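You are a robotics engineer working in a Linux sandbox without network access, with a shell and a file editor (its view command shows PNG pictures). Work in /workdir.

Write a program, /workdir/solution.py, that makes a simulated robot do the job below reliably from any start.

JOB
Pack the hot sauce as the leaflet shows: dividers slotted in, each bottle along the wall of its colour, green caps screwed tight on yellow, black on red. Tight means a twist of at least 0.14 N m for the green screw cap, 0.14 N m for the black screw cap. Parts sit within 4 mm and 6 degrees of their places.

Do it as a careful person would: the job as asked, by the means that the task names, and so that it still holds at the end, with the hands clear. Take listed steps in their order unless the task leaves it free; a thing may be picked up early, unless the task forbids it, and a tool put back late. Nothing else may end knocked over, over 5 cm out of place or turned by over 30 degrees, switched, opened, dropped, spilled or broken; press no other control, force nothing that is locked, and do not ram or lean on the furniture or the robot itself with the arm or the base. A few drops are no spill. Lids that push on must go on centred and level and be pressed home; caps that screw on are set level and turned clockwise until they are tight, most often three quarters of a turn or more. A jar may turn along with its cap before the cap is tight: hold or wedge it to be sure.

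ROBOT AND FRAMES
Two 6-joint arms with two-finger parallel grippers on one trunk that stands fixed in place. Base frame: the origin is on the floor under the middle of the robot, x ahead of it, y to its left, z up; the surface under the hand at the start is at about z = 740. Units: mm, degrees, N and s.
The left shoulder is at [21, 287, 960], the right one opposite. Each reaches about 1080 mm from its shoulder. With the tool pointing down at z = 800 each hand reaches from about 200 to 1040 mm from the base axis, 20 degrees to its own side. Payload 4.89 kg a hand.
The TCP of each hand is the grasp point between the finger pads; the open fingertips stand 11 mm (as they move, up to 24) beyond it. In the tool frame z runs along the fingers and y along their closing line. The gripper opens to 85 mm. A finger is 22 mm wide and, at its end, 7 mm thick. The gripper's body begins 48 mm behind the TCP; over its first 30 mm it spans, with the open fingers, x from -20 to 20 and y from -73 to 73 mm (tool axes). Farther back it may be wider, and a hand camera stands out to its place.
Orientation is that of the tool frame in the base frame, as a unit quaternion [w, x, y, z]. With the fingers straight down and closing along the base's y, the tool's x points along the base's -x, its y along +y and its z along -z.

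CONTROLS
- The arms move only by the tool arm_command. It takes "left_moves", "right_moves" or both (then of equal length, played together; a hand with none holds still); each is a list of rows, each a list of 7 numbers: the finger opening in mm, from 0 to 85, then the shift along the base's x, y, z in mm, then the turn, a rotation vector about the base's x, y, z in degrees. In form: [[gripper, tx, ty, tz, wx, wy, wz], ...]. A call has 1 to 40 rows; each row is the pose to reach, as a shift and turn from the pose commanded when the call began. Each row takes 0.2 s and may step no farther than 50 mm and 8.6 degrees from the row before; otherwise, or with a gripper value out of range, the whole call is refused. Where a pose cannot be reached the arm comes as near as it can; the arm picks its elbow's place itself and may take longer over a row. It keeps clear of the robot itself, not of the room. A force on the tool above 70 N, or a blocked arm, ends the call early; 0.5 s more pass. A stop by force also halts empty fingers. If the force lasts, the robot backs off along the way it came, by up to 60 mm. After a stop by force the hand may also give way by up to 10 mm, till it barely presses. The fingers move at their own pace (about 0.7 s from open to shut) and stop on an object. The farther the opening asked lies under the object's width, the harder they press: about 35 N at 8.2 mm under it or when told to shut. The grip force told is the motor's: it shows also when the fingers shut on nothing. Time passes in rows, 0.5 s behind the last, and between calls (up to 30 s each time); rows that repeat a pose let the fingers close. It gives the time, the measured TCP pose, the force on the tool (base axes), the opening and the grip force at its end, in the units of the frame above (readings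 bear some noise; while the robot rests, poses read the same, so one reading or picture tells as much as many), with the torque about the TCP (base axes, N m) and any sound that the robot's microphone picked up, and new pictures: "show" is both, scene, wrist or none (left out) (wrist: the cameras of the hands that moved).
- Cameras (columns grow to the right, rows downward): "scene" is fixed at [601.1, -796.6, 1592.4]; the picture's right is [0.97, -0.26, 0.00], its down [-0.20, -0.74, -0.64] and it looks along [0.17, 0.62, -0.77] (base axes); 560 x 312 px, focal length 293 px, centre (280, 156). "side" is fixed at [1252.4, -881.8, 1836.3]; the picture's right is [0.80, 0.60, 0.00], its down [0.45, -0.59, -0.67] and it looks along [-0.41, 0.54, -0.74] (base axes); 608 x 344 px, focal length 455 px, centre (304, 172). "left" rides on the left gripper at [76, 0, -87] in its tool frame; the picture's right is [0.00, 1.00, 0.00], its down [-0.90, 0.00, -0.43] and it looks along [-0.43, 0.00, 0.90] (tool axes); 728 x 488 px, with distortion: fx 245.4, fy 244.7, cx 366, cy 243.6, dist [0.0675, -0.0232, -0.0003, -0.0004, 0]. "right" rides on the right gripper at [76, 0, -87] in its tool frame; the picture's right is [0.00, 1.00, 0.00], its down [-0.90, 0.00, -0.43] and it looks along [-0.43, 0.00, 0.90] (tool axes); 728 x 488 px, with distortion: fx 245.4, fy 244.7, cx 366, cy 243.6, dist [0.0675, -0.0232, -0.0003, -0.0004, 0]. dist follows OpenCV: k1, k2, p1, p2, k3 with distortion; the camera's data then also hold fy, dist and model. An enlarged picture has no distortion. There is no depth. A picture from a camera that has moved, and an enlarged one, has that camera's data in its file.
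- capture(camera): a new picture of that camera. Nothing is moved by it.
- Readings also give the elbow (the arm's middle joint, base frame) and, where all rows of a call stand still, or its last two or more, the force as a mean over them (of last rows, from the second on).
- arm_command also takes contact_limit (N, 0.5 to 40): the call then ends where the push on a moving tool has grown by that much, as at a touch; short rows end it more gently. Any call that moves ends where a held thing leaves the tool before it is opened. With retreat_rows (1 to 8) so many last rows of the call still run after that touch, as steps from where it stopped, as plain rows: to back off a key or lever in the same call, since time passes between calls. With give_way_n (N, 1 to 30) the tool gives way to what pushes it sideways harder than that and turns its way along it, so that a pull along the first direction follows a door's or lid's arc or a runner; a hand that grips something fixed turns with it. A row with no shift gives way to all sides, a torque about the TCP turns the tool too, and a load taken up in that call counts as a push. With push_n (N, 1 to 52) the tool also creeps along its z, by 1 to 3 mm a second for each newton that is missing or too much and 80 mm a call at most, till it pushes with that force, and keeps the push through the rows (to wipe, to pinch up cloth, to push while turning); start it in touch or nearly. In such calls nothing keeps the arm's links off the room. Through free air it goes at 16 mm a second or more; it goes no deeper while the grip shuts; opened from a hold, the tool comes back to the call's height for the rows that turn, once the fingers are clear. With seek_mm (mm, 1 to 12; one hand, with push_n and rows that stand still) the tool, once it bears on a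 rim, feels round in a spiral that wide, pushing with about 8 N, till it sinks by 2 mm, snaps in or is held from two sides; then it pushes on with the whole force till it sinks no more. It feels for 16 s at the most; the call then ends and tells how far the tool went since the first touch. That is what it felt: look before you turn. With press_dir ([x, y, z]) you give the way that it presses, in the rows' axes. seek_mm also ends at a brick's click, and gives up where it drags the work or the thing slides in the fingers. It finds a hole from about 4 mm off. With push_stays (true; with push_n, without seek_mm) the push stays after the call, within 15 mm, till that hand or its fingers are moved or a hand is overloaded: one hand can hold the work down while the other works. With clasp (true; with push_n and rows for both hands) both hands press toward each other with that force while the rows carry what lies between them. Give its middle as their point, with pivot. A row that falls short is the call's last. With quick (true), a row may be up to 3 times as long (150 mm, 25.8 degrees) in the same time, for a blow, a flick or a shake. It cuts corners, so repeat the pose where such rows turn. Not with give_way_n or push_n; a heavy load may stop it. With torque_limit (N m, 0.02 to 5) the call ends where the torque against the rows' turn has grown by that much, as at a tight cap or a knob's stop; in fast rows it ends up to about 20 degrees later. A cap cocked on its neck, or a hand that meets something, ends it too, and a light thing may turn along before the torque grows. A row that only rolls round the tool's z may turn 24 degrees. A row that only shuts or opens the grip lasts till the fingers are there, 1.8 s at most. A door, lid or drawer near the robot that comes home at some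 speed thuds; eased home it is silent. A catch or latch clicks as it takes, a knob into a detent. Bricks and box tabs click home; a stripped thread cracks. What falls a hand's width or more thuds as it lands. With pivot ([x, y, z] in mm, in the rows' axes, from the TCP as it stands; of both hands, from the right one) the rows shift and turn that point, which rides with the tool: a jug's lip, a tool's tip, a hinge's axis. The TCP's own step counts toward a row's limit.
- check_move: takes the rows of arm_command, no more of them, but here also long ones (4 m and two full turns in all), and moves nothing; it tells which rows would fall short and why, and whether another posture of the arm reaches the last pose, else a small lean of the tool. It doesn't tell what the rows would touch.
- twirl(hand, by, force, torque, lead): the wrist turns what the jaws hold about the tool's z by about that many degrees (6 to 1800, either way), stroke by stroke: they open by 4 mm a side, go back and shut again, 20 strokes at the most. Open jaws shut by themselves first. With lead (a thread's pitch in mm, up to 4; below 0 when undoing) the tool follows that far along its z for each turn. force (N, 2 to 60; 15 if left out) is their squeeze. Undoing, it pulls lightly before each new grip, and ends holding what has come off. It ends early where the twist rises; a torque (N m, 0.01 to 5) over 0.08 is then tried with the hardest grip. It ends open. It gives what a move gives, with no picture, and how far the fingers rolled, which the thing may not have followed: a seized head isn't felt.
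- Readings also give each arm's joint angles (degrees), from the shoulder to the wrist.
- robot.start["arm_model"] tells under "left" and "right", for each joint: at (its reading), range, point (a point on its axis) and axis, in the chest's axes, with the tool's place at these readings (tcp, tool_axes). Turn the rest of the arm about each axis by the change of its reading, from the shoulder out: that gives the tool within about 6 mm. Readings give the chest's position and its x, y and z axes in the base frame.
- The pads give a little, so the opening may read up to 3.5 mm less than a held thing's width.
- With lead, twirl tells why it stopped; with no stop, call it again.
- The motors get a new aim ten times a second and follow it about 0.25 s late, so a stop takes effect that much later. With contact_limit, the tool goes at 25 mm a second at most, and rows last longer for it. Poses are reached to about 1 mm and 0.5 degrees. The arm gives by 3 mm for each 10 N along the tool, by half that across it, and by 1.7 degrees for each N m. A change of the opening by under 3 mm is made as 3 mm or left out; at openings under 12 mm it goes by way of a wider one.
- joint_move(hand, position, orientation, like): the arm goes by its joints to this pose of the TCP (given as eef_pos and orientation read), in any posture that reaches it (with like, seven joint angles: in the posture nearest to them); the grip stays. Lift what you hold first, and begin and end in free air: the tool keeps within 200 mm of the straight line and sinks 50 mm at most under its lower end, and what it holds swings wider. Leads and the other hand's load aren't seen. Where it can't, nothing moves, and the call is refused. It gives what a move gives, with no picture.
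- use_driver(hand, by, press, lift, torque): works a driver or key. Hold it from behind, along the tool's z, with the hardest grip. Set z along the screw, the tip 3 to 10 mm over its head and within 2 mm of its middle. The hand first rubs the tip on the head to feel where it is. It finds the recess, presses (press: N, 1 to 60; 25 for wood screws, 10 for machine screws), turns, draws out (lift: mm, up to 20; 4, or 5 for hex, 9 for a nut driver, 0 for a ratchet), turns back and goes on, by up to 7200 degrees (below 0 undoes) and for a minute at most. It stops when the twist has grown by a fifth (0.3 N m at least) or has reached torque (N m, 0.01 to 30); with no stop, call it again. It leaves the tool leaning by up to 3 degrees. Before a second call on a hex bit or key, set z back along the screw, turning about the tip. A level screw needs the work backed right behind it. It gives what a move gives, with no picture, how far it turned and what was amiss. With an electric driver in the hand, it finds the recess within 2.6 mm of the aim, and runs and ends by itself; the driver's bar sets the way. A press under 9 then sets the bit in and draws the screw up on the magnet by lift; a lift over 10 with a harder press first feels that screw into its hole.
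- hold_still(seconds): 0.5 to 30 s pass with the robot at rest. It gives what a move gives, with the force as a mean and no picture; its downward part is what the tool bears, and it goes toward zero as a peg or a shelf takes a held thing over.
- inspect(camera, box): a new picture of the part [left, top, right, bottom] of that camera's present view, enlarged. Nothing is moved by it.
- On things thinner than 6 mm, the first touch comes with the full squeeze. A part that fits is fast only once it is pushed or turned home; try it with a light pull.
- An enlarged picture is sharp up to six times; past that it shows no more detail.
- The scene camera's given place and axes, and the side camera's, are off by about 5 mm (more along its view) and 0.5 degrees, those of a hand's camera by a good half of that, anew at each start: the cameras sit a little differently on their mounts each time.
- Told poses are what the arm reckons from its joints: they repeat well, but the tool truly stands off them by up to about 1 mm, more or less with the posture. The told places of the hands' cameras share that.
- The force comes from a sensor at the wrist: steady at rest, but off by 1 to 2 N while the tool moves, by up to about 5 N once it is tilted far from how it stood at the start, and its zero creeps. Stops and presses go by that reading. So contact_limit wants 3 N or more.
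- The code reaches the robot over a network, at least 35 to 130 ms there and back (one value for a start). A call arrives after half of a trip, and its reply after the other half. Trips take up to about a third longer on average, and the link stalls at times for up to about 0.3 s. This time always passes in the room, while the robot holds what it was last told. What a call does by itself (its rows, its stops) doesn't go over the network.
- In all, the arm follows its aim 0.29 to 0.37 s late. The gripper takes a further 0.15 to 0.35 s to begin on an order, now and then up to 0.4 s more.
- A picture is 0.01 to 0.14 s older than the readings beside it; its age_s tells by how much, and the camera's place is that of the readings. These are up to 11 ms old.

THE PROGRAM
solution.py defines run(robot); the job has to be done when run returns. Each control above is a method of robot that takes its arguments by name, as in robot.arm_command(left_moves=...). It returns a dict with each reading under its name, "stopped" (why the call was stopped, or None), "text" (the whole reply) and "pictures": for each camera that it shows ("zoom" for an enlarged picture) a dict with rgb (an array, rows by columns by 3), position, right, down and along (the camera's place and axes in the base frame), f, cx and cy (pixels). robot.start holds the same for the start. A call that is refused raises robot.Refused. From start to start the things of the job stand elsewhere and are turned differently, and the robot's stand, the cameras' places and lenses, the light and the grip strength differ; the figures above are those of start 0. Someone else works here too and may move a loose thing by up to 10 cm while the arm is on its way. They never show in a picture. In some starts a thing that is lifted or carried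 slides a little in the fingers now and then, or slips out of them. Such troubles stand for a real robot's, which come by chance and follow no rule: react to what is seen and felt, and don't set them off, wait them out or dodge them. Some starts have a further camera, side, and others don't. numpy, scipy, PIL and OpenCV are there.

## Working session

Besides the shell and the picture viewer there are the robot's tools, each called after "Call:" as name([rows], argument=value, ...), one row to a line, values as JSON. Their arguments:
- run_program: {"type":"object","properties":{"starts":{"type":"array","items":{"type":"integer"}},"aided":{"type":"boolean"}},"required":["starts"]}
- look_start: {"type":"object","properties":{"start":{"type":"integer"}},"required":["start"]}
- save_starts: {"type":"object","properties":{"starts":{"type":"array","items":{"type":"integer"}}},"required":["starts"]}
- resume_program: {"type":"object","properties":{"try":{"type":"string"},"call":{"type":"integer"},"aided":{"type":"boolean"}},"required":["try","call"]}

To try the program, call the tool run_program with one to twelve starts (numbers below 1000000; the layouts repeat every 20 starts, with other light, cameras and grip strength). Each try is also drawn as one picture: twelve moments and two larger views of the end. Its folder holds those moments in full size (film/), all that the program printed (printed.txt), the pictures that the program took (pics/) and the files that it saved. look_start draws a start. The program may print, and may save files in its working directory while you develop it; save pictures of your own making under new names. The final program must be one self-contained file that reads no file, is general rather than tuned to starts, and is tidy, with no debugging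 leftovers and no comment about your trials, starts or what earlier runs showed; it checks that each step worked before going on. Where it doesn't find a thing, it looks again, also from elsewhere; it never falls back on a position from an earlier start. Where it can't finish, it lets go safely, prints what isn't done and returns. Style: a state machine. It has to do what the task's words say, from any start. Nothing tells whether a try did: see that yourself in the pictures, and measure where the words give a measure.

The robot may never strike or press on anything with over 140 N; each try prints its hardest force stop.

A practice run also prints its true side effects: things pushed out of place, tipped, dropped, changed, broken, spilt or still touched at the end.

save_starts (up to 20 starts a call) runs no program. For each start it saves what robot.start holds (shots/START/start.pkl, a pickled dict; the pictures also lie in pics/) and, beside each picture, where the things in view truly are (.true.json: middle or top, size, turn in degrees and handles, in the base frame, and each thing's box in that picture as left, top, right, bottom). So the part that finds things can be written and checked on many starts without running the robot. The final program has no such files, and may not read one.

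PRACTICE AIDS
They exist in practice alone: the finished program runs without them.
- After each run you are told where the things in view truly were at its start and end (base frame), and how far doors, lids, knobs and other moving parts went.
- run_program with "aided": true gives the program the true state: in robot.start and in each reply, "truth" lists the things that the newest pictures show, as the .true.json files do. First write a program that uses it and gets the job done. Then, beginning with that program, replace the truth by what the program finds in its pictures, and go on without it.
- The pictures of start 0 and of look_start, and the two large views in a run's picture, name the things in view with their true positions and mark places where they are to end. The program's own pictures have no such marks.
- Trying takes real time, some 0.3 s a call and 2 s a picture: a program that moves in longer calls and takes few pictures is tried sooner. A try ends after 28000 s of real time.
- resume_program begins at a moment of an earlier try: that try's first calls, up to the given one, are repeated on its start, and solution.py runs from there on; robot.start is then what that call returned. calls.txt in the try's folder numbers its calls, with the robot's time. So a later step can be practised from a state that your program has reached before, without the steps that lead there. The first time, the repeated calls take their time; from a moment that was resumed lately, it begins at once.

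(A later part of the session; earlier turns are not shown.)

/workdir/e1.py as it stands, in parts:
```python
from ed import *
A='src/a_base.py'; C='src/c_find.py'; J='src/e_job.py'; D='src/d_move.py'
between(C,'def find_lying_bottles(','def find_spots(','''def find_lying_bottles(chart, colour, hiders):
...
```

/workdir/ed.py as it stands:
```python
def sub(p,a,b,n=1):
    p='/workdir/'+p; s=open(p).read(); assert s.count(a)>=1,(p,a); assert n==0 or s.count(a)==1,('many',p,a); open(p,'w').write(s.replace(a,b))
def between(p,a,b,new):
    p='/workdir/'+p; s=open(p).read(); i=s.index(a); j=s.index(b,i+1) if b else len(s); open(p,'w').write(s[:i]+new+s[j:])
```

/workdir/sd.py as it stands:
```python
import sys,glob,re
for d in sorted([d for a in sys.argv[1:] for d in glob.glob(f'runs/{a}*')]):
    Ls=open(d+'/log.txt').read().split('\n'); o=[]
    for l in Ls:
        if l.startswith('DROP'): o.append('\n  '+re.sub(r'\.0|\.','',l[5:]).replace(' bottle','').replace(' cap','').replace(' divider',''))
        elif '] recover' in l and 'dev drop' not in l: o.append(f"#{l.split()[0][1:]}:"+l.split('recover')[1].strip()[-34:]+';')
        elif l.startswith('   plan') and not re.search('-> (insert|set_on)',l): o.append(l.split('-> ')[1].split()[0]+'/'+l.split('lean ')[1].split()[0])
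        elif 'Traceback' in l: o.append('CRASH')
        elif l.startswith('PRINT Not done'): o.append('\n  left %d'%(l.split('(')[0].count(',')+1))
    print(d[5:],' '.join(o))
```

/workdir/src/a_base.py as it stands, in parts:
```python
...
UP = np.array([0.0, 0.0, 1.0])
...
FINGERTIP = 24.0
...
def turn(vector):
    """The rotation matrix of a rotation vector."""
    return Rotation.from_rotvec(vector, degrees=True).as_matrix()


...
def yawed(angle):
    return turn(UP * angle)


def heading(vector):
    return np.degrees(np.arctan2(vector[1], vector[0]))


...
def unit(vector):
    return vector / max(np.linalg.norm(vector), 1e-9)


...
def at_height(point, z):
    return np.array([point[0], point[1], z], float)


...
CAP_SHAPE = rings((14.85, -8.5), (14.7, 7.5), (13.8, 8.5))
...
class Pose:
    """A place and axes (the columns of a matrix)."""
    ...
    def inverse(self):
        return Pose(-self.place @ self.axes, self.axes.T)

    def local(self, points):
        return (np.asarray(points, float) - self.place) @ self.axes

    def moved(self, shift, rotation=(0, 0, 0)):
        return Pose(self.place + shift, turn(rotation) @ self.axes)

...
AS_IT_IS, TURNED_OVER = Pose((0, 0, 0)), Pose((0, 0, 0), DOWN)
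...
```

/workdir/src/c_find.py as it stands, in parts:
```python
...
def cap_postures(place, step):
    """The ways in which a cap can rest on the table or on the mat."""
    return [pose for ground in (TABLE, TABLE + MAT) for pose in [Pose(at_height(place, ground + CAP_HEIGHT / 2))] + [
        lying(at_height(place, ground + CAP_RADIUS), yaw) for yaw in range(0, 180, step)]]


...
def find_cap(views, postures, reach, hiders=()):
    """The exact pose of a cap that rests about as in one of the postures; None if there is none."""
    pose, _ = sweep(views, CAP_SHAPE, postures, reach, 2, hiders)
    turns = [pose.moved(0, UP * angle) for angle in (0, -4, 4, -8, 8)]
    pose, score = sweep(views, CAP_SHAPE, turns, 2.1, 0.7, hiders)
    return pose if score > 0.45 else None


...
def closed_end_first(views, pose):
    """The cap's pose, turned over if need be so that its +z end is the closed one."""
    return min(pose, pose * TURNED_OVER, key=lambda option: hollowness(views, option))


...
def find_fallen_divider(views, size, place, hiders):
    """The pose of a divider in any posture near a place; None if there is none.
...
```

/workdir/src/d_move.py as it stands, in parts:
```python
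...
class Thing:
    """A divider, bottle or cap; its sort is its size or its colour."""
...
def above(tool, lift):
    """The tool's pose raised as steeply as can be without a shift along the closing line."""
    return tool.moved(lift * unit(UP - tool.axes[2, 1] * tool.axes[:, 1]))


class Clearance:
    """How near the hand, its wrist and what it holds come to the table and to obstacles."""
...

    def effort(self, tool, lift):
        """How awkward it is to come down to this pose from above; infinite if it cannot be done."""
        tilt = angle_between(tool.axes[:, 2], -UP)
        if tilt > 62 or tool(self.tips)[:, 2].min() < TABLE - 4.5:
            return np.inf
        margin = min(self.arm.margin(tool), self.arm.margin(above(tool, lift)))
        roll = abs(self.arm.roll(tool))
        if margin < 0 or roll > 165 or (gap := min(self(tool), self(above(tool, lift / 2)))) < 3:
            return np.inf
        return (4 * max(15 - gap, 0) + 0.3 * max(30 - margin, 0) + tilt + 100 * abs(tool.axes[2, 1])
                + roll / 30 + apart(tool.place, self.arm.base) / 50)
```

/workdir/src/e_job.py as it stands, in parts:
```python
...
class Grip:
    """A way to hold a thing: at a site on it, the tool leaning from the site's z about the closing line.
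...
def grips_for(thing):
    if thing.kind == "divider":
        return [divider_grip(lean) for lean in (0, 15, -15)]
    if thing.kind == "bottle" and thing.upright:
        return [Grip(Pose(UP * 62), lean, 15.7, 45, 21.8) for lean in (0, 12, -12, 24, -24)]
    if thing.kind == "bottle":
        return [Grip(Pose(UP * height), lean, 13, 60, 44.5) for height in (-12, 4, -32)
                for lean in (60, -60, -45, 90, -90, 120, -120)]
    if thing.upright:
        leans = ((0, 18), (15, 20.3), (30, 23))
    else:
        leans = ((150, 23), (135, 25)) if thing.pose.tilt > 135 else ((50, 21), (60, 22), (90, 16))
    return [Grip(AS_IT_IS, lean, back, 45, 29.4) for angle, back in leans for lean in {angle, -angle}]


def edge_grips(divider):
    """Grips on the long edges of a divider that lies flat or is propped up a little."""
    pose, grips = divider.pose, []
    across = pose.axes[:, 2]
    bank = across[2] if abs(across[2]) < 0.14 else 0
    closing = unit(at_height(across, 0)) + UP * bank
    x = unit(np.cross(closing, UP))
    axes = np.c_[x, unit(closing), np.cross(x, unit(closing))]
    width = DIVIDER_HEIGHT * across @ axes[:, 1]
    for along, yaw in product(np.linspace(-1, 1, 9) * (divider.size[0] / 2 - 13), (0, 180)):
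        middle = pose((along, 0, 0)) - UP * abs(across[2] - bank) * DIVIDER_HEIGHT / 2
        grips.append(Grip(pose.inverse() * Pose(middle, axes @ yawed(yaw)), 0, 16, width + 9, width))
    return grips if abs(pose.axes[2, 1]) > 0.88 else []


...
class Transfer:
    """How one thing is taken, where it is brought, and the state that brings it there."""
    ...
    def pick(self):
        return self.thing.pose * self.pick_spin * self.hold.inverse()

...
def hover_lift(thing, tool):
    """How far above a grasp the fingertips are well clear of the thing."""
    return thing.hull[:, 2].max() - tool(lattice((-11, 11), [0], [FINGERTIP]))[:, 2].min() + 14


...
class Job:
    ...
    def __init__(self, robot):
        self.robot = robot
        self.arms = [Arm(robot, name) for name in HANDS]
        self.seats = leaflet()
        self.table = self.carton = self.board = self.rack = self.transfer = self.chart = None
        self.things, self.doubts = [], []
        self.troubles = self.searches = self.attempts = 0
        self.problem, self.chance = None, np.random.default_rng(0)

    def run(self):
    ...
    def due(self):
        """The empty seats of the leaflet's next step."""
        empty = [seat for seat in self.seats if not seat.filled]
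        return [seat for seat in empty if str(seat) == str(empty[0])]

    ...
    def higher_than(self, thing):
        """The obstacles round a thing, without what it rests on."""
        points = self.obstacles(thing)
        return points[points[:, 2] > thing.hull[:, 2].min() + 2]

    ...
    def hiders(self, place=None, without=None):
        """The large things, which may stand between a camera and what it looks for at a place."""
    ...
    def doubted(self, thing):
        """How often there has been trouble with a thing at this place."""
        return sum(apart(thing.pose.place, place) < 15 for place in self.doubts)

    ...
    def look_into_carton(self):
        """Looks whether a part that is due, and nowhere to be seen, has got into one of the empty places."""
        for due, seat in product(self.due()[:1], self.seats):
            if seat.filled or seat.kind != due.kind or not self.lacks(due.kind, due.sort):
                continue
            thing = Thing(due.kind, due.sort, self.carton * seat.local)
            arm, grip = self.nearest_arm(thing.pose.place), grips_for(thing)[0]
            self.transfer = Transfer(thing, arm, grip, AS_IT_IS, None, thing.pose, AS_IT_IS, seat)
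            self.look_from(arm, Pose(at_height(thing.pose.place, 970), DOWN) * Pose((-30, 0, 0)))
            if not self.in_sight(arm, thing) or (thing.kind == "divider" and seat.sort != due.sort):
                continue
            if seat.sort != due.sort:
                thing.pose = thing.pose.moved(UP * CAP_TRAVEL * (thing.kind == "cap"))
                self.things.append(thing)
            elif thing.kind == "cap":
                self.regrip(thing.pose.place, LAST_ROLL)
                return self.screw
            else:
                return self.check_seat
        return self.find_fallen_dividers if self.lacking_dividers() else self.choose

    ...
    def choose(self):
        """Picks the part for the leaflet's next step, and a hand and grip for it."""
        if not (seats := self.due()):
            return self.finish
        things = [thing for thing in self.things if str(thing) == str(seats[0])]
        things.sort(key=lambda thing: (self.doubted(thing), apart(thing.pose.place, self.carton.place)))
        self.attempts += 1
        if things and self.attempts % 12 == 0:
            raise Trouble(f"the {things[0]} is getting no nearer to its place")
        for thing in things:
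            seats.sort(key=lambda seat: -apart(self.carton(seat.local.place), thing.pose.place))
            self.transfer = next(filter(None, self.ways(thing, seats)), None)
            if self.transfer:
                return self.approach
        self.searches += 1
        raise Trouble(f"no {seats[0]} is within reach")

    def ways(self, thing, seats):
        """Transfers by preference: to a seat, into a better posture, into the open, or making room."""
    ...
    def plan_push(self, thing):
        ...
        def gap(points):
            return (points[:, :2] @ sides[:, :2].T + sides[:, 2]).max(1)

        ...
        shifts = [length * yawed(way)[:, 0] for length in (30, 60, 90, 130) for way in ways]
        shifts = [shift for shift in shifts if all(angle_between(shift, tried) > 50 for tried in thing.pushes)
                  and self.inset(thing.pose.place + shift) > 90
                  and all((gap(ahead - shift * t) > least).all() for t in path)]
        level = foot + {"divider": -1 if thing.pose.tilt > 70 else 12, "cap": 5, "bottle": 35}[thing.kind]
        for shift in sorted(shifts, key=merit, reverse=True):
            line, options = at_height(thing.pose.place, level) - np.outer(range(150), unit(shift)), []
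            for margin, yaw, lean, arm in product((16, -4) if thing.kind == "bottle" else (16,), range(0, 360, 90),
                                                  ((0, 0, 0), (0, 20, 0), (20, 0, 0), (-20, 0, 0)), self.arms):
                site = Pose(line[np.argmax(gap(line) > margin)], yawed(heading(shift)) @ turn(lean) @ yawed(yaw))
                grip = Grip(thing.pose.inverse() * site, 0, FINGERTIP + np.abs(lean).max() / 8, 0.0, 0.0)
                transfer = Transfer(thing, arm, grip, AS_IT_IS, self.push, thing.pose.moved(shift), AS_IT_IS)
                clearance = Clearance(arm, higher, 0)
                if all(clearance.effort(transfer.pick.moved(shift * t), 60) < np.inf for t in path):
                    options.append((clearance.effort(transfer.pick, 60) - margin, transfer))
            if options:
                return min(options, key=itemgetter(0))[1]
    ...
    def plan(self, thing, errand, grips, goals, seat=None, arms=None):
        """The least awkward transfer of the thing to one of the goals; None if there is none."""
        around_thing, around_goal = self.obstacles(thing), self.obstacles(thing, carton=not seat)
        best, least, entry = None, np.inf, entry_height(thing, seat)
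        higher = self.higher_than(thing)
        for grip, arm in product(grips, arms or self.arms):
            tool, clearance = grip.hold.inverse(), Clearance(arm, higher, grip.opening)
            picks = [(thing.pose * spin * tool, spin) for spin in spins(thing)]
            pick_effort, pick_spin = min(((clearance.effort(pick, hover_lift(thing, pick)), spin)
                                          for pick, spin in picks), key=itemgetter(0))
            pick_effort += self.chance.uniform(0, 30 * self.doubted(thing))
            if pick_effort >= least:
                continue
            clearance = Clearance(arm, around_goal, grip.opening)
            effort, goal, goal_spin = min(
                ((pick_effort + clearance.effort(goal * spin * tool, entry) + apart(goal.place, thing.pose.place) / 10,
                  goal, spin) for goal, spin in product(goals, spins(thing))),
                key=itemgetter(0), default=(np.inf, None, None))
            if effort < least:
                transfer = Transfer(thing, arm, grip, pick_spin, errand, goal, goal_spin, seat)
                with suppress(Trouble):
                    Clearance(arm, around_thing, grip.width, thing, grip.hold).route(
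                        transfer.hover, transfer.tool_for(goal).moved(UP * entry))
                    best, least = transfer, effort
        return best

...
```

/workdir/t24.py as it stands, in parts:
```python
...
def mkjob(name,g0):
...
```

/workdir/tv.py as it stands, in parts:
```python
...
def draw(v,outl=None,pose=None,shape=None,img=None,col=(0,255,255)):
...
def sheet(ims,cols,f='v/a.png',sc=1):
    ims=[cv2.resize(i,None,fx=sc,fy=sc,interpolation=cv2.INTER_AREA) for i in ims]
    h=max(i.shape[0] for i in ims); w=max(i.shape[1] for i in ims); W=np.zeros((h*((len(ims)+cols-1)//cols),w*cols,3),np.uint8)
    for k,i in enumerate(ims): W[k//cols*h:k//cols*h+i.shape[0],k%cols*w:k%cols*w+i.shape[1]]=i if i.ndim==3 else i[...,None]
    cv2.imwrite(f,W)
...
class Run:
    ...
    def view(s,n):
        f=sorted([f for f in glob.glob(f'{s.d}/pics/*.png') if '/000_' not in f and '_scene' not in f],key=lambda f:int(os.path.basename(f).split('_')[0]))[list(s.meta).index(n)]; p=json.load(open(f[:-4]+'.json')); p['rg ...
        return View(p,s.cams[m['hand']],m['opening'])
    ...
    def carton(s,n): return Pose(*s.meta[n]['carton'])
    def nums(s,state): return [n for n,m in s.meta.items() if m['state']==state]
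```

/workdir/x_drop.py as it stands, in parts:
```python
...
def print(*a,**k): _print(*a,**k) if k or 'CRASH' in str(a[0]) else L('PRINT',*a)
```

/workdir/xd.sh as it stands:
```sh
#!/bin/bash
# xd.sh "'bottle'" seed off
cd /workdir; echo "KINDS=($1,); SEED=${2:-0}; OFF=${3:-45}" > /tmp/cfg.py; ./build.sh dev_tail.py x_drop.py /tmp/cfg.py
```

Call:
run_program(starts=[0,4,7,12], aided=true)

```text
start 0: the program ran to its end; ended at 1094 s after 554 calls; force stops 0; side effects: none; picture: runs/040_start0/film.png
truly, at the start (base frame, mm): sauce carton middle [729.0, -67.0, 777.0], turned -143.0 degrees; long divider middle [857.0, 250.0, 776.0], turned -90.0 degrees; short divider middle [815.0, 250.0, 776.0], turned -90.0 degrees; short divider middle [773.0, 250.0, 776.0], turned -90.0 degrees; yellow sauce bottle middle [604.0, -472.0, 810.0], turned -11.0 degrees; yellow sauce bottle middle [681.0, -263.0, 810.0], turned 41.0 degrees; yellow sauce bottle middle [568.0, -271.0, 810.0], turned -158.0 degrees; red sauce bottle middle [875.0, -340.0, 810.0], turned -100.0 degrees; red sauce bottle middle [887.0, -50.0, 810.0], turned -71.0 degrees; red sauce bottle middle [858.0, -467.0, 810.0], turned -93.0 degrees; green screw cap middle [616.0, 167.0, 748.0], turned -174.0 degrees; green screw cap middle [523.0, -184.0, 748.0], turned -161.0 degrees; green screw cap middle [674.0, 270.0, 748.0], turned 42.0 degrees; black screw cap middle [787.0, 125.0, 748.0], turned -169.0 degrees; black screw cap middle [812.0, -567.0, 748.0], turned 11.0 degrees; black screw cap middle [616.0, 98.0, 748.0], turned -119.0 degrees
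truly, at the end (base frame, mm): sauce carton middle [733.0, -63.0, 777.0], turned -144.0 degrees; long divider middle [734.0, -63.0, 779.0], turned 36.0 degrees; short divider middle [754.0, -49.0, 779.0], turned -54.0 degrees; short divider middle [713.0, -79.0, 779.0], turned -54.0 degrees; yellow sauce bottle middle [678.0, -71.0, 817.0], turned -12.0 degrees; yellow sauce bottle middle [759.0, -14.0, 817.0], turned 37.0 degrees; yellow sauce bottle middle [719.0, -41.0, 817.0], turned -163.0 degrees; red sauce bottle middle [789.0, -56.0, 817.0], turned -98.0 degrees; red sauce bottle middle [708.0, -113.0, 817.0], turned -91.0 degrees; red sauce bottle middle [748.0, -82.0, 817.0], turned -87.0 degrees; green screw cap middle [678.0, -71.0, 882.0], turned 124.0 degrees; green screw cap middle [759.0, -14.0, 882.0], turned -72.0 degrees; green screw cap middle [719.0, -41.0, 882.0], turned -23.0 degrees; black screw cap middle [748.0, -82.0, 882.0], turned 46.0 degrees; black screw cap middle [789.0, -56.0, 882.0], turned 10.0 degrees; black screw cap middle [708.0, -113.0, 882.0], turned -159.0 degrees

start 4: the program ran to its end; ended at 792 s after 400 calls; force stops 0; side effects: none; picture: runs/040_start4/film.png
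truly, at the start (base frame, mm): sauce carton middle [702.0, 37.0, 777.0], turned 0.0 degrees; long divider middle [807.0, 350.0, 776.0], turned -90.0 degrees; short divider middle [765.0, 350.0, 776.0], turned -90.0 degrees; short divider middle [723.0, 350.0, 776.0], turned -90.0 degrees; yellow sauce bottle middle [832.0, -105.0, 810.0], turned -164.0 degrees; yellow sauce bottle middle [638.0, -151.0, 810.0], turned 108.0 degrees; yellow sauce bottle middle [719.0, -156.0, 810.0], turned -66.0 degrees; red sauce bottle middle [552.0, -238.0, 810.0], turned -76.0 degrees; red sauce bottle middle [563.0, 145.0, 810.0], turned -99.0 degrees; red sauce bottle middle [804.0, -223.0, 810.0], turned -173.0 degrees; green screw cap middle [599.0, 331.0, 748.0], turned 103.0 degrees; green screw cap middle [520.0, -136.0, 748.0], turned -145.0 degrees; green screw cap middle [832.0, 161.0, 748.0], turned -41.0 degrees; black screw cap middle [767.0, 212.0, 748.0], turned 119.0 degrees; black screw cap middle [519.0, 38.0, 748.0], turned 13.0 degrees; black screw cap middle [546.0, 405.0, 748.0], turned -75.0 degrees
truly, at the end (base frame, mm): sauce carton middle [706.0, 38.0, 777.0], turned 0.0 degrees; long divider middle [706.0, 37.0, 779.0], turned 180.0 degrees; short divider middle [731.0, 37.0, 779.0], turned 90.0 degrees; short divider middle [680.0, 38.0, 779.0], turned 90.0 degrees; yellow sauce bottle middle [656.0, 13.0, 817.0], turned -150.0 degrees; yellow sauce bottle middle [706.0, 13.0, 817.0], turned 122.0 degrees; yellow sauce bottle middle [757.0, 11.0, 817.0], turned -66.0 degrees; red sauce bottle middle [706.0, 63.0, 817.0], turned -46.0 degrees; red sauce bottle middle [755.0, 63.0, 817.0], turned -122.0 degrees; red sauce bottle middle [655.0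, 64.0, 817.0], turned -168.0 degrees; green screw cap middle [599.0, 331.0, 748.0], turned 103.0 degrees; green screw cap middle [520.0, -136.0, 748.0], turned -145.0 degrees; green screw cap middle [832.0, 161.0, 748.0], turned -41.0 degrees; black screw cap middle [655.0, 64.0, 882.0], turned 125.0 degrees; black screw cap middle [608.0, 46.0, 760.0], turned 119.0 degrees; black screw cap middle [755.0, 63.0, 882.0], turned -141.0 degrees

start 7: the program ran to its end; ended at 1466 s after 745 calls; force stops 0; side effects: none; picture: runs/040_start7/film.png
truly, at the start (base frame, mm): sauce carton middle [716.0, 70.0, 777.0], turned -113.0 degrees; long divider middle [807.0, 350.0, 776.0], turned -90.0 degrees; short divider middle [765.0, 350.0, 776.0], turned -90.0 degrees; short divider middle [723.0, 350.0, 776.0], turned -90.0 degrees; yellow sauce bottle middle [500.0, -131.0, 810.0], turned 5.0 degrees; yellow sauce bottle middle [624.0, -362.0, 810.0], turned 161.0 degrees; yellow sauce bottle middle [804.0, -402.0, 810.0], turned -84.0 degrees; red sauce bottle middle [720.0, -150.0, 810.0], turned 129.0 degrees; red sauce bottle middle [541.0, -57.0, 810.0], turned 90.0 degrees; red sauce bottle middle [625.0, -146.0, 810.0], turned 161.0 degrees; green screw cap middle [612.0, 374.0, 748.0], turned -76.0 degrees; green screw cap middle [551.0, -272.0, 748.0], turned 3.0 degrees; green screw cap middle [845.0, 227.0, 748.0], turned -83.0 degrees; black screw cap middle [508.0, 421.0, 748.0], turned -89.0 degrees; black screw cap middle [535.0, 130.0, 748.0], turned -96.0 degrees; black screw cap middle [542.0, 46.0, 748.0], turned -107.0 degrees
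truly, at the end (base frame, mm): sauce carton middle [718.0, 71.0, 777.0], turned -114.0 degrees; long divider middle [718.0, 71.0, 779.0], turned -115.0 degrees; short divider middle [729.0, 94.0, 779.0], turned 156.0 degrees; short divider middle [708.0, 47.0, 779.0], turned 155.0 degrees; yellow sauce bottle middle [714.0, 127.0, 817.0], turned 17.0 degrees; yellow sauce bottle middle [694.0, 83.0, 817.0], turned 160.0 degrees; yellow sauce bottle middle [673.0, 37.0, 817.0], turned -74.0 degrees; red sauce bottle middle [742.0, 61.0, 817.0], turned 105.0 degrees; red sauce bottle middle [763.0, 105.0, 817.0], turned 93.0 degrees; red sauce bottle middle [719.0, 16.0, 817.0], turned 140.0 degrees; green screw cap middle [673.0, 37.0, 882.0], turned -150.0 degrees; green screw cap middle [714.0, 127.0, 882.0], turned 18.0 degrees; green screw cap middle [694.0, 83.0, 882.0], turned -46.0 degrees; black screw cap middle [719.0, 16.0, 882.0], turned -163.0 degrees; black screw cap middle [763.0, 105.0, 882.0], turned -124.0 degrees; black screw cap middle [742.0, 61.0, 882.0], turned 135.0 degrees

start 12: the program ran to its end; ended at 847 s after 445 calls; force stops 0; side effects: sauce cap3 on the floor; picture: runs/040_start12/film.png
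truly, at the start (base frame, mm): sauce carton middle [620.0, 47.0, 777.0], turned -92.0 degrees; long divider middle [707.0, 350.0, 776.0], turned -90.0 degrees; short divider middle [665.0, 350.0, 776.0], turned -90.0 degrees; short divider middle [623.0, 350.0, 776.0], turned -90.0 degrees; yellow sauce bottle middle [750.0, 138.0, 810.0], turned -65.0 degrees; yellow sauce bottle middle [431.0, -255.0, 810.0], turned 111.0 degrees; yellow sauce bottle middle [621.0, -415.0, 810.0], turned -45.0 degrees; red sauce bottle middle [564.0, -309.0, 810.0], turned -173.0 degrees; red sauce bottle middle [469.0, -164.0, 810.0], turned 147.0 degrees; red sauce bottle middle [685.0, -296.0, 810.0], turned 133.0 degrees; green screw cap middle [740.0, -14.0, 748.0], turned -32.0 degrees; green screw cap middle [636.0, -186.0, 748.0], turned 5.0 degrees; green screw cap middle [444.0, 399.0, 748.0], turned -66.0 degrees; black screw cap middle [476.0, 256.0, 748.0], turned -28.0 degrees; black screw cap middle [443.0, 42.0, 748.0], turned 6.0 degrees; black screw cap middle [797.0, 396.0, 748.0], turned 34.0 degrees
truly, at the end (base frame, mm): sauce carton middle [621.0, 48.0, 777.0], turned -93.0 degrees; long divider middle [620.0, 48.0, 779.0], turned 87.0 degrees; short divider middle [622.0, 73.0, 779.0], turned 177.0 degrees; short divider middle [619.0, 22.0, 779.0], turned 178.0 degrees; yellow sauce bottle middle [592.0, -2.0, 817.0], turned -82.0 degrees; yellow sauce bottle middle [597.0, 100.0, 817.0], turned 138.0 degrees; yellow sauce bottle middle [596.0, 48.0, 817.0], turned -3.0 degrees; red sauce bottle middle [642.0, -3.0, 817.0], turned -164.0 degrees; red sauce bottle middle [648.0, 97.0, 817.0], turned 153.0 degrees; red sauce bottle middle [646.0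, 47.0, 817.0], turned 160.0 degrees; green screw cap middle [740.0, -14.0, 748.0], turned -32.0 degrees; green screw cap middle [636.0, -186.0, 748.0], turned 5.0 degrees; green screw cap middle [444.0, 399.0, 748.0], turned -66.0 degrees; black screw cap middle [243.0, 303.0, 15.0], turned -103.0 degrees; black screw cap middle [648.0, 97.0, 882.0], turned 1.0 degrees; black screw cap middle [642.0, -3.0, 882.0], turned -36.0 degrees
```

```bash
cd /workdir && python3 sd.py 040 | cut -c1-230
```

```text
040_start0 
  black at [749  30 950] -> [([721, 24, 758], 90)] set_down/15 push/20 #269:the black cap is not where it was; set_down/40 
  green at [653 -83 950] -> [] set_down/30 set_down/42
040_start12 
  black at [589  74 950] -> [([245, 309, 15], 90)] set_down/15 #298:the black cap is not where it was; set_down/15 #344:the black cap is not where it was; push/20 #376:the black cap is not where it was; set_down/30 #424:the black 
  left 4
040_start4 
  black at [638  56 950] -> [([608, 46, 760], 122)] set_down/30 #298:no black cap is within reach; #318:no black cap is within reach; set_down/15 #348:no black cap is within reach; set_down/30 #379:no black cap is within reach; 
  left 4
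040_start7 
  black at [649  82 950] -> [([627, 87, 758], 90)] set_down/15 set_down/15 set_down/0 set_down/0 set_down/33 set_down/30 set_down/33 
  black at [665 114 950] -> [([660, 133, 751], 0)] set_down/15 #401:the black cap is not where it was; #433:no black cap is within reach; set_down/15 
  black at [691 127 950] -> [([628, 170, 758], 90)] set_down/0 set_down/0 set_down/33 set_down/0 set_down/30 
  green at [762 143 950] -> [] set_down/30 set_down/30
```

```bash
cd /workdir && F='s/   //; s/black cap//; s/array//g; s/  */ /g; s/yaw [-0-9.]* //; s/roll [-0-9]* //'; for s in 4 7; do echo "== $s"; awk '/DROP/{f=1} f' runs/040_start$s/log.txt | grep "DROP\|plan \|\] recover\|examined\|measure\|things" | grep -v "dev drop\|set_on" | sed "$F; s/carton.*things//; s/'green cap[^']*',* *//g" | cut -c1-112 | head -$((s==4?19:24)); done
```

```text
== 4
DROP at [638. 56. 950.] -> [([608.0, 46.0, 760.0], 122)]
 [' [545. 404. 748.] 0', 'black cap [609. 46. 748.] 0']
plan [609. 46. 748.5] right lean 30 -> set_down (([ 610. , -130. , 748.5]), 0)
measure 0.38 None
examined [609.7 49.3 755. ] 90 err [ 1.7 3.3 -5. ] ttilt 122
measure 0.93 (([0.6, 1.4, 0. ]), 'err [-0.4 0.4 0.5] ttilt 0')
[298 t583 p76 cpu48] recover no is within reach
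 [' [611. 45. 748.] 0']
[318 t617 p84 cpu59] recover no is within reach
 [' [609. 46. 748.] 0']
plan [609. 46. 748.5] left lean 15 -> set_down (([550. , 190. , 748.5]), 0)
measure 0.36 None
examined [609.7 50. 755. ] 90 err [ 1.7 4. -5. ] ttilt 122
[348 t688 p97 cpu73] recover no is within reach
 [' [610. 46. 748.] 0']
plan [609.5 45.5 748.5] left lean 30 -> set_down (([550. , 230. , 748.5]), 0)
measure 0.4 None
examined [609.5 49.5 755. ] 90 err [ 1.5 3.5 -5. ] ttilt 122
[379 t751 p110 cpu87] recover no is within reach
== 7
DROP at [649. 82. 950.] -> [([627.0, 87.0, 758.0], 90)]
 [' [535. 130. 748.] 0', 'black cap [508. 419. 748.] 0', 'black cap [626. 86. 748.] 0']
plan [625.5 86.5 748.5] left lean 15 -> set_down (([570. , 210. , 748.5]), 0)
measure 0.3 None
examined [627.5 86.5 755. ] 90 err [ 0.5 -0.5 -3. ] ttilt 90
plan [627.5 86.5 755. ] left lean 15 -> set_down (([570. , 210. , 754.9]), 90)
measure 0.3 (([1.3, 0. , 0. ]), 'err [ 1.8 -0.5 -3. ] ttilt 90')
measure 0.9 (([-0.1, 0. , 0. ]), 'err [-0.1 -0.5 0.5] ttilt 0')
plan [570. 210. 754.9] left lean 0 -> set_down (([550. , 310. , 754.9]), 90)
measure 0.98 (([-0.7, -6. , 0. ]), 'err [ 0.3 0. -0.1] ttilt 90')
plan [569.3 204. 754.9] left lean 0 -> set_down (([570. , 290. , 754.9]), 90)
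measure 0.98 (([ 0. , -0.7, 0. ]), 'err [ 0.3 -0.7 -0.1] ttilt 90')
plan [570. 290. 754.9] right lean 33 -> set_down (([570. , 290. , 748.5]), 0)
measure 0.98 (([1.3, 0. , 0. ]), 'err [ 0.3 0. -0.1] ttilt 90')
measure 0.97 (([ 0.1, -0.8, 0. ]), '')
plan [570.1 289.2 748.5] left lean 30 -> set_down (([610. , 230. , 754.9]), 90)
measure 0.97 (([-2. , 0.1, 0. ]), '')
plan [610. 230. 754.9] left lean 33 -> set_down (([610. , 230. , 748.5]), 0)
measure 0.97 (([ 0., -2., 0.]), 'err [ 0. -2. -0.1] ttilt 90')
measure 0.94 (([-0.2, -0.2, 0. ]), 'err [-0.2 -0.2 0.5] ttilt 0')
DROP at [665. 114. 950.] -> [([660.0, 133.0, 751.0], 0)]
 [' [508. 419. 748.] 0', 'black cap [920. 748. 748.] 0']
measure 0.99 (([0.1, 1.2, 0. ]), 'err [-0.4 -0.8 0.5] ttilt 0')
plan [920. 747.5 748.5] left lean 15 -> set_down (([870. , 670. , 748.5]), 0)
```

```bash
cd /workdir && cat > e2.py <<'E'
from ed import *
f='src/e_job.py'
sub(f,'''        leans = ((0, 18), (15, 20.3), (30, 23))
    else:
        leans = ((150, 23), (135, 25)) if thing.pose.tilt > 135 else ((50, 21), (60, 22), (90, 16))
''','''        leans = ((0, 18), (15, 20.3), (30, 23))
    elif thing.pose.tilt > 135:
        leans = ((150, 23), (135, 25))
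    else:
        leans = ((50, 21), (60, 22), (90, 16), (120, 22))
''')
sub(f,'''        self.attempts = 0
        return self.choose
''','''        self.attempts = self.troubles = 0
        return self.choose
''')
sub(f,'((0, 0, 0), (0, 20, 0), (20, 0, 0), (-20, 0, 0))','((0, 0, 0), (0, 20, 0), (30, 0, 0), (-30, 0, 0))')
E
python3 e2.py; cat > t46.py <<'E'
from t24 import *
j=mkjob('040_start4',299); R=Run('040_start4'); th=[t for t in j.things if t.sort=='black'][0]; print(th.pose.place)
V=[R.view(n) for n in R.nums('examine')[:4]]; p=closed_end_first(V,find_cap(V,cap_postures(th.pose.place,15),18,j.hiders(th.pose.place,th))); print(p.place,p.axes[:,2])
for pose in (p,p*TURNED_OVER):
  th.pose=pose; seats=j.due()
  for w in j.ways(th,seats):
    print(w and (w.errand.__name__,w.arm.name,round(180-w.pick.tilt),w.goal.place.round(),round(w.goal.tilt)),end='; ')
  print()
im=[draw(v,None,p,CAP_SHAPE) for v in V]; sheet(im,4,sc=0.45)
E
python3 t46.py
```

```text
[611.5  45.  748.5]
[610.2  49.7 755. ] [-0.37  0.93  0.  ]
None; None; None; 
None; None; None; 
```

View /workdir/v/a.png

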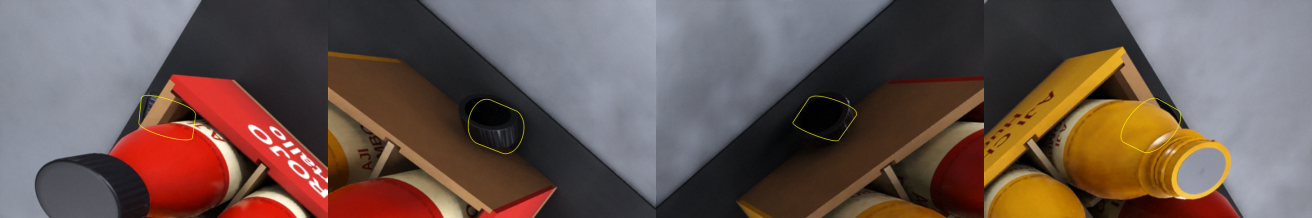

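```bash
cd /workdir && cat > e2.py <<'E'
from ed import *
f='src/e_job.py'
between(f,'''        for shift in sorted(shifts, key=merit, reverse=True):''','''    def free_spots''','''        margins, leans = (16, -4) if thing.kind == "bottle" else (16,), ((0, 0, 0), (0, 20, 0), (30, 0, 0), (-30, 0, 0))
        for shift in sorted(shifts, key=merit, reverse=True):
            line, options = at_height(thing.pose.place, level) - np.outer(range(150), unit(shift)), []
            for margin, aside, yaw, lean, arm in product(margins, (0, 8, -8), range(0, 360, 90), leans, self.arms):
                behind = Pose(line[np.argmax(gap(line) > margin)], yawed(heading(shift)))
                site = thing.pose.inverse() * behind * Pose((0, aside, 0), turn(lean) @ yawed(yaw))
                grip = Grip(site, 0, FINGERTIP + np.abs(lean).max() / 8, 0.0, 0.0)
                transfer = Transfer(thing, arm, grip, AS_IT_IS, self.push, thing.pose.moved(shift), AS_IT_IS)
                clearance = Clearance(arm, higher, 0)
                if all(clearance.effort(transfer.pick.moved(shift * t), 60) < np.inf for t in path):
                    options.append((clearance.effort(transfer.pick, 60) - margin + 2 * abs(aside), transfer))
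            if options:
                return min(options, key=itemgetter(0))[1]
        return None

''')
E
python3 e2.py; time python3 t46.py
```

```text
[611.5  45.  748.5]
[610.2  49.7 755. ] [-0.37  0.93  0.  ]
None; None; ('push', 'left', 30, array([592., -79., 755.]), 90); 
None; None; ('push', 'left', 30, array([599., 139., 755.]), 90); 
real	0m18.204s
user	0m18.263s
sys	0m0.427s
```

```bash
cd /workdir && cat > t49.py <<'E'
from t24 import *
j=mkjob('038_start43',58); R=Run('038_start43')
V=[R.view(n) for n in R.nums('find_fallen_dividers')[4:8]]; p=find_fallen_divider(V,'long',at_height(j.carton.place,765),j.hiders(j.carton.place))
th=Thing('divider','long',p); j.things.append(th); pickle.dump((p.place,p.axes,j.carton.place,j.carton.axes),open('/tmp/p43.pkl','wb'))
print((j.carton.local(th.hull)+(0,0,34)).round()[[0,1,4,5]])
hi=j.higher_than(th); res=[]
for along in np.arange(-76,77,4):
  for lean in (-40,-25,-10,0,10,25,40):
    for yaw in(0,180):
      across=p.axes[:,2]; closing=unit(at_height(across,0)); x=unit(np.cross(closing,UP)); axes=np.c_[x,closing,np.cross(x,closing)]
      g=Grip(p.inverse()*Pose(p((along,0,0)),axes@yawed(yaw)),lean,17,70,64); C=Clearance(j.arms[0],hi,70); tool=p*g.hold.inverse()
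      res.append((round(C(tool),1),along,lean,yaw))
print(sorted(res)[::-1][:6]); print(len(edge_grips(th)),p.axes[2])
E
python3 t49.py
```

```text
[[ 87.  -8.  74.]
 [ 70.  53.  70.]
 [-50. -49.   7.]
 [-67.  12.   3.]]
[(np.float64(2.4), np.int64(-32), 0, 180), (np.float64(2.4), np.int64(-32), 0, 0), (np.float64(2.3), np.int64(-36), 0, 180), (np.float64(2.3), np.int64(-36), 0, 0), (np.float64(1.7), np.int64(-76), 0, 180), (np.float64(1.7), np.int64(-76), 0, 0)]
18 [-0.43  0.9  -0.05]
```

```bash
cd /workdir && cat > e2.py <<'E'
from ed import *
f='src/d_move.py'
sub(f,'''    def effort(self, tool, lift):
        """How awkward it is to come down to this pose from above; infinite if it cannot be done."""''','''    def effort(self, tool, lift, room=3):
        """How awkward it is to come down to this pose from above; infinite if less room than this is left."""''')
sub(f,'self(above(tool, lift / 2)))) < 3:','self(above(tool, lift / 2)))) < room:')
f='src/e_job.py'
sub(f,'np.linspace(-1, 1, 9) * (divider.size[0] / 2 - 13)','np.linspace(-1, 1, 17) * (divider.size[0] / 2 - 9)')
sub(f,'0, 16, width + 9, width))','0, 16, width + 7, width))')
sub(f,'''        higher = self.higher_than(thing)
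        for grip, arm in product(grips, arms or self.arms):''','''        higher, room = self.higher_than(thing), 1 if self.doubted(thing) else 3
        for grip, arm in product(grips, arms or self.arms):''')
sub(f,'clearance.effort(pick, hover_lift(thing, pick)), spin)','clearance.effort(pick, hover_lift(thing, pick), room), spin)')
sub(f,'''                return self.approach
        self.searches += 1
''','''                return self.approach
            self.doubts.append(thing.pose.place)
        self.searches += 1
''')
E
python3 e2.py; cat >> t49.py <<'E'
j.doubts.append(p.place); j.things=[t for t in j.things if t.kind!='divider']+[th]
w=next(filter(None,j.ways(th,j.due())),None); print(w and (w.errand.__name__,w.arm.name,w.hold.place))
E
python3 t49.py | tail -1; ./xd.sh "'divider'" 0 -10
```

```text
None
1867 solution.py
```

Call:
run_program(starts=[43,1,6,9,10,15], aided=true)

```text
start 43: the program ran to its end; ended at 682 s after 362 calls; force stops 0; side effects: none; picture: runs/041_start43/film.png
truly, at the start (base frame, mm): sauce carton middle [722.0, 25.0, 777.0], turned 87.0 degrees; long divider middle [807.0, 250.0, 776.0], turned -90.0 degrees; short divider middle [765.0, 250.0, 776.0], turned -90.0 degrees; short divider middle [723.0, 250.0, 776.0], turned -90.0 degrees; yellow sauce bottle middle [608.0, -221.0, 810.0], turned 57.0 degrees; yellow sauce bottle middle [773.0, -403.0, 810.0], turned -55.0 degrees; yellow sauce bottle middle [851.0, -73.0, 810.0], turned 108.0 degrees; red sauce bottle middle [686.0, -492.0, 810.0], turned 27.0 degrees; red sauce bottle middle [519.0, -97.0, 810.0], turned 24.0 degrees; red sauce bottle middle [769.0, -262.0, 810.0], turned 63.0 degrees; green screw cap middle [641.0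, 213.0, 748.0], turned 118.0 degrees; green screw cap middle [500.0, -344.0, 748.0], turned 93.0 degrees; green screw cap middle [565.0, 167.0, 748.0], turned 148.0 degrees; black screw cap middle [844.0, 50.0, 748.0], turned -109.0 degrees; black screw cap middle [546.0, 35.0, 748.0], turned -122.0 degrees; black screw cap middle [590.0, 315.0, 748.0], turned 170.0 degrees
truly, at the end (base frame, mm): sauce carton middle [722.0, 25.0, 777.0], turned 87.0 degrees; long divider middle [768.0, 162.0, 820.0], turned -90.0 degrees; short divider middle [765.0, 250.0, 776.0], turned -90.0 degrees; short divider middle [723.0, 250.0, 776.0], turned -90.0 degrees; yellow sauce bottle middle [608.0, -221.0, 810.0], turned 57.0 degrees; yellow sauce bottle middle [773.0, -403.0, 810.0], turned -55.0 degrees; yellow sauce bottle middle [851.0, -73.0, 810.0], turned 108.0 degrees; red sauce bottle middle [686.0, -492.0, 810.0], turned 27.0 degrees; red sauce bottle middle [519.0, -97.0, 810.0], turned 24.0 degrees; red sauce bottle middle [769.0, -262.0, 810.0], turned 63.0 degrees; green screw cap middle [641.0, 213.0, 748.0], turned 118.0 degrees; green screw cap middle [500.0, -344.0, 748.0], turned 93.0 degrees; green screw cap middle [565.0, 167.0, 748.0], turned 148.0 degrees; black screw cap middle [844.0, 50.0, 748.0], turned -109.0 degrees; black screw cap middle [546.0, 35.0, 748.0], turned -122.0 degrees; black screw cap middle [590.0, 315.0, 748.0], turned 170.0 degrees

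start 1: the program ran to its end; ended at 908 s after 436 calls; force stops 0; side effects: none; picture: runs/041_start1/film.png
truly, at the start (base frame, mm): sauce carton middle [680.0, -54.0, 777.0], turned -98.0 degrees; long divider middle [757.0, 300.0, 776.0], turned -90.0 degrees; short divider middle [715.0, 300.0, 776.0], turned -90.0 degrees; short divider middle [673.0, 300.0, 776.0], turned -90.0 degrees; yellow sauce bottle middle [761.0, -420.0, 810.0], turned -45.0 degrees; yellow sauce bottle middle [451.0, -190.0, 810.0], turned -172.0 degrees; yellow sauce bottle middle [789.0, -203.0, 810.0], turned 4.0 degrees; red sauce bottle middle [893.0, -288.0, 810.0], turned -126.0 degrees; red sauce bottle middle [534.0, -230.0, 810.0], turned 50.0 degrees; red sauce bottle middle [789.0, -308.0, 810.0], turned 128.0 degrees; green screw cap middle [454.0, 51.0, 748.0], turned -88.0 degrees; green screw cap middle [681.0, -507.0, 748.0], turned 58.0 degrees; green screw cap middle [513.0, 153.0, 748.0], turned 160.0 degrees; black screw cap middle [604.0, 271.0, 748.0], turned -107.0 degrees; black screw cap middle [699.0, -221.0, 748.0], turned -90.0 degrees; black screw cap middle [548.0, 267.0, 748.0], turned -96.0 degrees
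truly, at the end (base frame, mm): sauce carton middle [680.0, -54.0, 777.0], turned -97.0 degrees; long divider middle [680.0, -54.0, 779.0], turned 83.0 degrees; short divider middle [720.0, 29.0, 801.0], turned -167.0 degrees; short divider middle [677.0, -80.0, 779.0], turned 172.0 degrees; yellow sauce bottle middle [761.0, -420.0, 810.0], turned -45.0 degrees; yellow sauce bottle middle [451.0, -190.0, 810.0], turned -172.0 degrees; yellow sauce bottle middle [789.0, -203.0, 810.0], turned 4.0 degrees; red sauce bottle middle [893.0, -288.0, 810.0], turned -126.0 degrees; red sauce bottle middle [534.0, -230.0, 810.0], turned 50.0 degrees; red sauce bottle middle [789.0, -308.0, 810.0], turned 128.0 degrees; green screw cap middle [454.0, 51.0, 748.0], turned -88.0 degrees; green screw cap middle [681.0, -507.0, 748.0], turned 58.0 degrees; green screw cap middle [513.0, 153.0, 748.0], turned 160.0 degrees; black screw cap middle [604.0, 271.0, 748.0], turned -107.0 degrees; black screw cap middle [699.0, -221.0, 748.0], turned -90.0 degrees; black screw cap middle [548.0, 267.0, 748.0], turned -96.0 degrees

start 6: the program ran to its end; ended at 647 s after 346 calls; force stops 0; side effects: none; picture: runs/041_start6/film.png
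truly, at the start (base frame, mm): sauce carton middle [594.0, 19.0, 777.0], turned 106.0 degrees; long divider middle [707.0, 250.0, 776.0], turned -90.0 degrees; short divider middle [665.0, 250.0, 776.0], turned -90.0 degrees; short divider middle [623.0, 250.0, 776.0], turned -90.0 degrees; yellow sauce bottle middle [436.0, -175.0, 810.0], turned -45.0 degrees; yellow sauce bottle middle [525.0, -406.0, 810.0], turned 22.0 degrees; yellow sauce bottle middle [737.0, -7.0, 810.0], turned -106.0 degrees; red sauce bottle middle [746.0, -432.0, 810.0], turned -36.0 degrees; red sauce bottle middle [729.0, -241.0, 810.0], turned 32.0 degrees; red sauce bottle middle [535.0, -249.0, 810.0], turned 85.0 degrees; green screw cap middle [403.0, 262.0, 748.0], turned 74.0 degrees; green screw cap middle [443.0, -340.0, 748.0], turned -49.0 degrees; green screw cap middle [554.0, 236.0, 748.0], turned -141.0 degrees; black screw cap middle [417.0, -5.0, 748.0], turned -127.0 degrees; black screw cap middle [397.0, -60.0, 748.0], turned -96.0 degrees; black screw cap middle [466.0, 343.0, 748.0], turned -4.0 degrees
truly, at the end (base frame, mm): sauce carton middle [594.0, 19.0, 777.0], turned 106.0 degrees; long divider middle [639.0, 103.0, 783.0], turned -72.0 degrees; short divider middle [665.0, 250.0, 776.0], turned -90.0 degrees; short divider middle [623.0, 250.0, 776.0], turned -90.0 degrees; yellow sauce bottle middle [436.0, -175.0, 810.0], turned -45.0 degrees; yellow sauce bottle middle [525.0, -406.0, 810.0], turned 22.0 degrees; yellow sauce bottle middle [737.0, -7.0, 810.0], turned -106.0 degrees; red sauce bottle middle [746.0, -432.0, 810.0], turned -36.0 degrees; red sauce bottle middle [729.0, -241.0, 810.0], turned 32.0 degrees; red sauce bottle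 middle [535.0, -249.0, 810.0], turned 85.0 degrees; green screw cap middle [403.0, 262.0, 748.0], turned 74.0 degrees; green screw cap middle [443.0, -340.0, 748.0], turned -49.0 degrees; green screw cap middle [554.0, 236.0, 748.0], turned -141.0 degrees; black screw cap middle [417.0, -5.0, 748.0], turned -127.0 degrees; black screw cap middle [397.0, -60.0, 748.0], turned -96.0 degrees; black screw cap middle [466.0, 343.0, 748.0], turned -4.0 degrees

start 9: the program ran to its end; ended at 792 s after 394 calls; force stops 0; side effects: none; picture: runs/041_start9/film.png
truly, at the start (base frame, mm): sauce carton middle [584.0, -37.0, 777.0], turned -91.0 degrees; long divider middle [707.0, 300.0, 776.0], turned -90.0 degrees; short divider middle [665.0, 300.0, 776.0], turned -90.0 degrees; short divider middle [623.0, 300.0, 776.0], turned -90.0 degrees; yellow sauce bottle middle [551.0, -294.0, 810.0], turned 19.0 degrees; yellow sauce bottle middle [640.0, -310.0, 810.0], turned 26.0 degrees; yellow sauce bottle middle [746.0, -195.0, 810.0], turned -67.0 degrees; red sauce bottle middle [720.0, -2.0, 810.0], turned 77.0 degrees; red sauce bottle middle [591.0, -204.0, 810.0], turned 14.0 degrees; red sauce bottle middle [664.0, -392.0, 810.0], turned 176.0 degrees; green screw cap middle [558.0, 323.0, 748.0], turned -31.0 degrees; green screw cap middle [659.0, -525.0, 748.0], turned -168.0 degrees; green screw cap middle [404.0, 45.0, 748.0], turned 55.0 degrees; black screw cap middle [533.0, 405.0, 748.0], turned -54.0 degrees; black screw cap middle [433.0, -234.0, 748.0], turned 131.0 degrees; black screw cap middle [434.0, -46.0, 748.0], turned -3.0 degrees
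truly, at the end (base frame, mm): sauce carton middle [584.0, -37.0, 777.0], turned -91.0 degrees; long divider middle [584.0, -38.0, 779.0], turned 89.0 degrees; short divider middle [627.0, 49.0, 801.0], turned -161.0 degrees; short divider middle [584.0, -63.0, 779.0], turned 179.0 degrees; yellow sauce bottle middle [551.0, -294.0, 810.0], turned 19.0 degrees; yellow sauce bottle middle [640.0, -310.0, 810.0], turned 26.0 degrees; yellow sauce bottle middle [746.0, -195.0, 810.0], turned -67.0 degrees; red sauce bottle middle [720.0, -2.0, 810.0], turned 77.0 degrees; red sauce bottle middle [591.0, -204.0, 810.0], turned 14.0 degrees; red sauce bottle middle [664.0, -392.0, 810.0], turned 176.0 degrees; green screw cap middle [558.0, 323.0, 748.0], turned -31.0 degrees; green screw cap middle [659.0, -525.0, 748.0], turned -168.0 degrees; green screw cap middle [404.0, 45.0, 748.0], turned 55.0 degrees; black screw cap middle [533.0, 405.0, 748.0], turned -54.0 degrees; black screw cap middle [433.0, -234.0, 748.0], turned 131.0 degrees; black screw cap middle [434.0, -46.0, 748.0], turned -3.0 degrees

start 10: the program ran to its end; ended at 588 s after 305 calls; force stops 0; side effects: none; picture: runs/041_start10/film.png
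truly, at the start (base frame, mm): sauce carton middle [642.0, 134.0, 777.0], turned -130.0 degrees; long divider middle [707.0, 350.0, 776.0], turned -90.0 degrees; short divider middle [665.0, 350.0, 776.0], turned -90.0 degrees; short divider middle [623.0, 350.0, 776.0], turned -90.0 degrees; yellow sauce bottle middle [441.0, 48.0, 810.0], turned -143.0 degrees; yellow sauce bottle middle [622.0, -174.0, 810.0], turned 143.0 degrees; yellow sauce bottle middle [546.0, -111.0, 810.0], turned 74.0 degrees; red sauce bottle middle [497.0, -267.0, 810.0], turned 154.0 degrees; red sauce bottle middle [713.0, -393.0, 810.0], turned 3.0 degrees; red sauce bottle middle [625.0, -303.0, 810.0], turned -173.0 degrees; green screw cap middle [472.0, 269.0, 748.0], turned 39.0 degrees; green screw cap middle [395.0, -141.0, 748.0], turned -51.0 degrees; green screw cap middle [530.0, 300.0, 748.0], turned 109.0 degrees; black screw cap middle [438.0, 370.0, 748.0], turned -59.0 degrees; black screw cap middle [455.0, -128.0, 748.0], turned -43.0 degrees; black screw cap middle [817.0, 272.0, 748.0], turned 76.0 degrees
truly, at the end (base frame, mm): sauce carton middle [642.0, 133.0, 777.0], turned -130.0 degrees; long divider middle [643.0, 133.0, 779.0], turned 50.0 degrees; short divider middle [626.0, 113.0, 779.0], turned 140.0 degrees; short divider middle [659.0, 152.0, 779.0], turned 140.0 degrees; yellow sauce bottle middle [441.0, 48.0, 810.0], turned -143.0 degrees; yellow sauce bottle middle [622.0, -174.0, 810.0], turned 143.0 degrees; yellow sauce bottle middle [546.0, -111.0, 810.0], turned 74.0 degrees; red sauce bottle middle [497.0, -267.0, 810.0], turned 154.0 degrees; red sauce bottle middle [713.0, -393.0, 810.0], turned 3.0 degrees; red sauce bottle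 middle [625.0, -303.0, 810.0], turned -173.0 degrees; green screw cap middle [472.0, 269.0, 748.0], turned 39.0 degrees; green screw cap middle [395.0, -141.0, 748.0], turned -51.0 degrees; green screw cap middle [530.0, 300.0, 748.0], turned 109.0 degrees; black screw cap middle [438.0, 370.0, 748.0], turned -59.0 degrees; black screw cap middle [455.0, -128.0, 748.0], turned -43.0 degrees; black screw cap middle [817.0, 272.0, 748.0], turned 76.0 degrees

start 15: the program ran to its end; ended at 333 s after 176 calls; force stops 0; side effects: none; picture: runs/041_start15/film.png
truly, at the start (base frame, mm): sauce carton middle [600.0, 10.0, 777.0], turned 158.0 degrees; long divider middle [707.0, 350.0, 776.0], turned -90.0 degrees; short divider middle [665.0, 350.0, 776.0], turned -90.0 degrees; short divider middle [623.0, 350.0, 776.0], turned -90.0 degrees; yellow sauce bottle middle [703.0, -182.0, 810.0], turned -178.0 degrees; yellow sauce bottle middle [616.0, -180.0, 810.0], turned 150.0 degrees; yellow sauce bottle middle [749.0, -83.0, 810.0], turned 34.0 degrees; red sauce bottle middle [477.0, -139.0, 810.0], turned 173.0 degrees; red sauce bottle middle [400.0, -65.0, 810.0], turned -88.0 degrees; red sauce bottle middle [667.0, -305.0, 810.0], turned 167.0 degrees; green screw cap middle [600.0, 204.0, 748.0], turned -72.0 degrees; green screw cap middle [566.0, -393.0, 748.0], turned -111.0 degrees; green screw cap middle [427.0, 186.0, 748.0], turned 25.0 degrees; black screw cap middle [754.0, 189.0, 748.0], turned 143.0 degrees; black screw cap middle [528.0, -226.0, 748.0], turned 103.0 degrees; black screw cap middle [429.0, 73.0, 748.0], turned -56.0 degrees
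truly, at the end (base frame, mm): sauce carton middle [600.0, 11.0, 777.0], turned 158.0 degrees; long divider middle [600.0, 11.0, 779.0], turned 158.0 degrees; short divider middle [576.0, 20.0, 779.0], turned 68.0 degrees; short divider middle [623.0, 1.0, 779.0], turned 68.0 degrees; yellow sauce bottle middle [703.0, -182.0, 810.0], turned -178.0 degrees; yellow sauce bottle middle [616.0, -180.0, 810.0], turned 150.0 degrees; yellow sauce bottle middle [749.0, -83.0, 810.0], turned 34.0 degrees; red sauce bottle middle [477.0, -139.0, 810.0], turned 173.0 degrees; red sauce bottle middle [400.0, -65.0, 810.0], turned -88.0 degrees; red sauce bottle middle [667.0, -305.0, 810.0], turned 167.0 degrees; green screw cap middle [600.0, 204.0, 748.0], turned -72.0 degrees; green screw cap middle [566.0, -393.0, 748.0], turned -111.0 degrees; green screw cap middle [427.0, 186.0, 748.0], turned 25.0 degrees; black screw cap middle [754.0, 189.0, 748.0], turned 143.0 degrees; black screw cap middle [528.0, -226.0, 748.0], turned 103.0 degrees; black screw cap middle [429.0, 73.0, 748.0], turned -56.0 degrees
```

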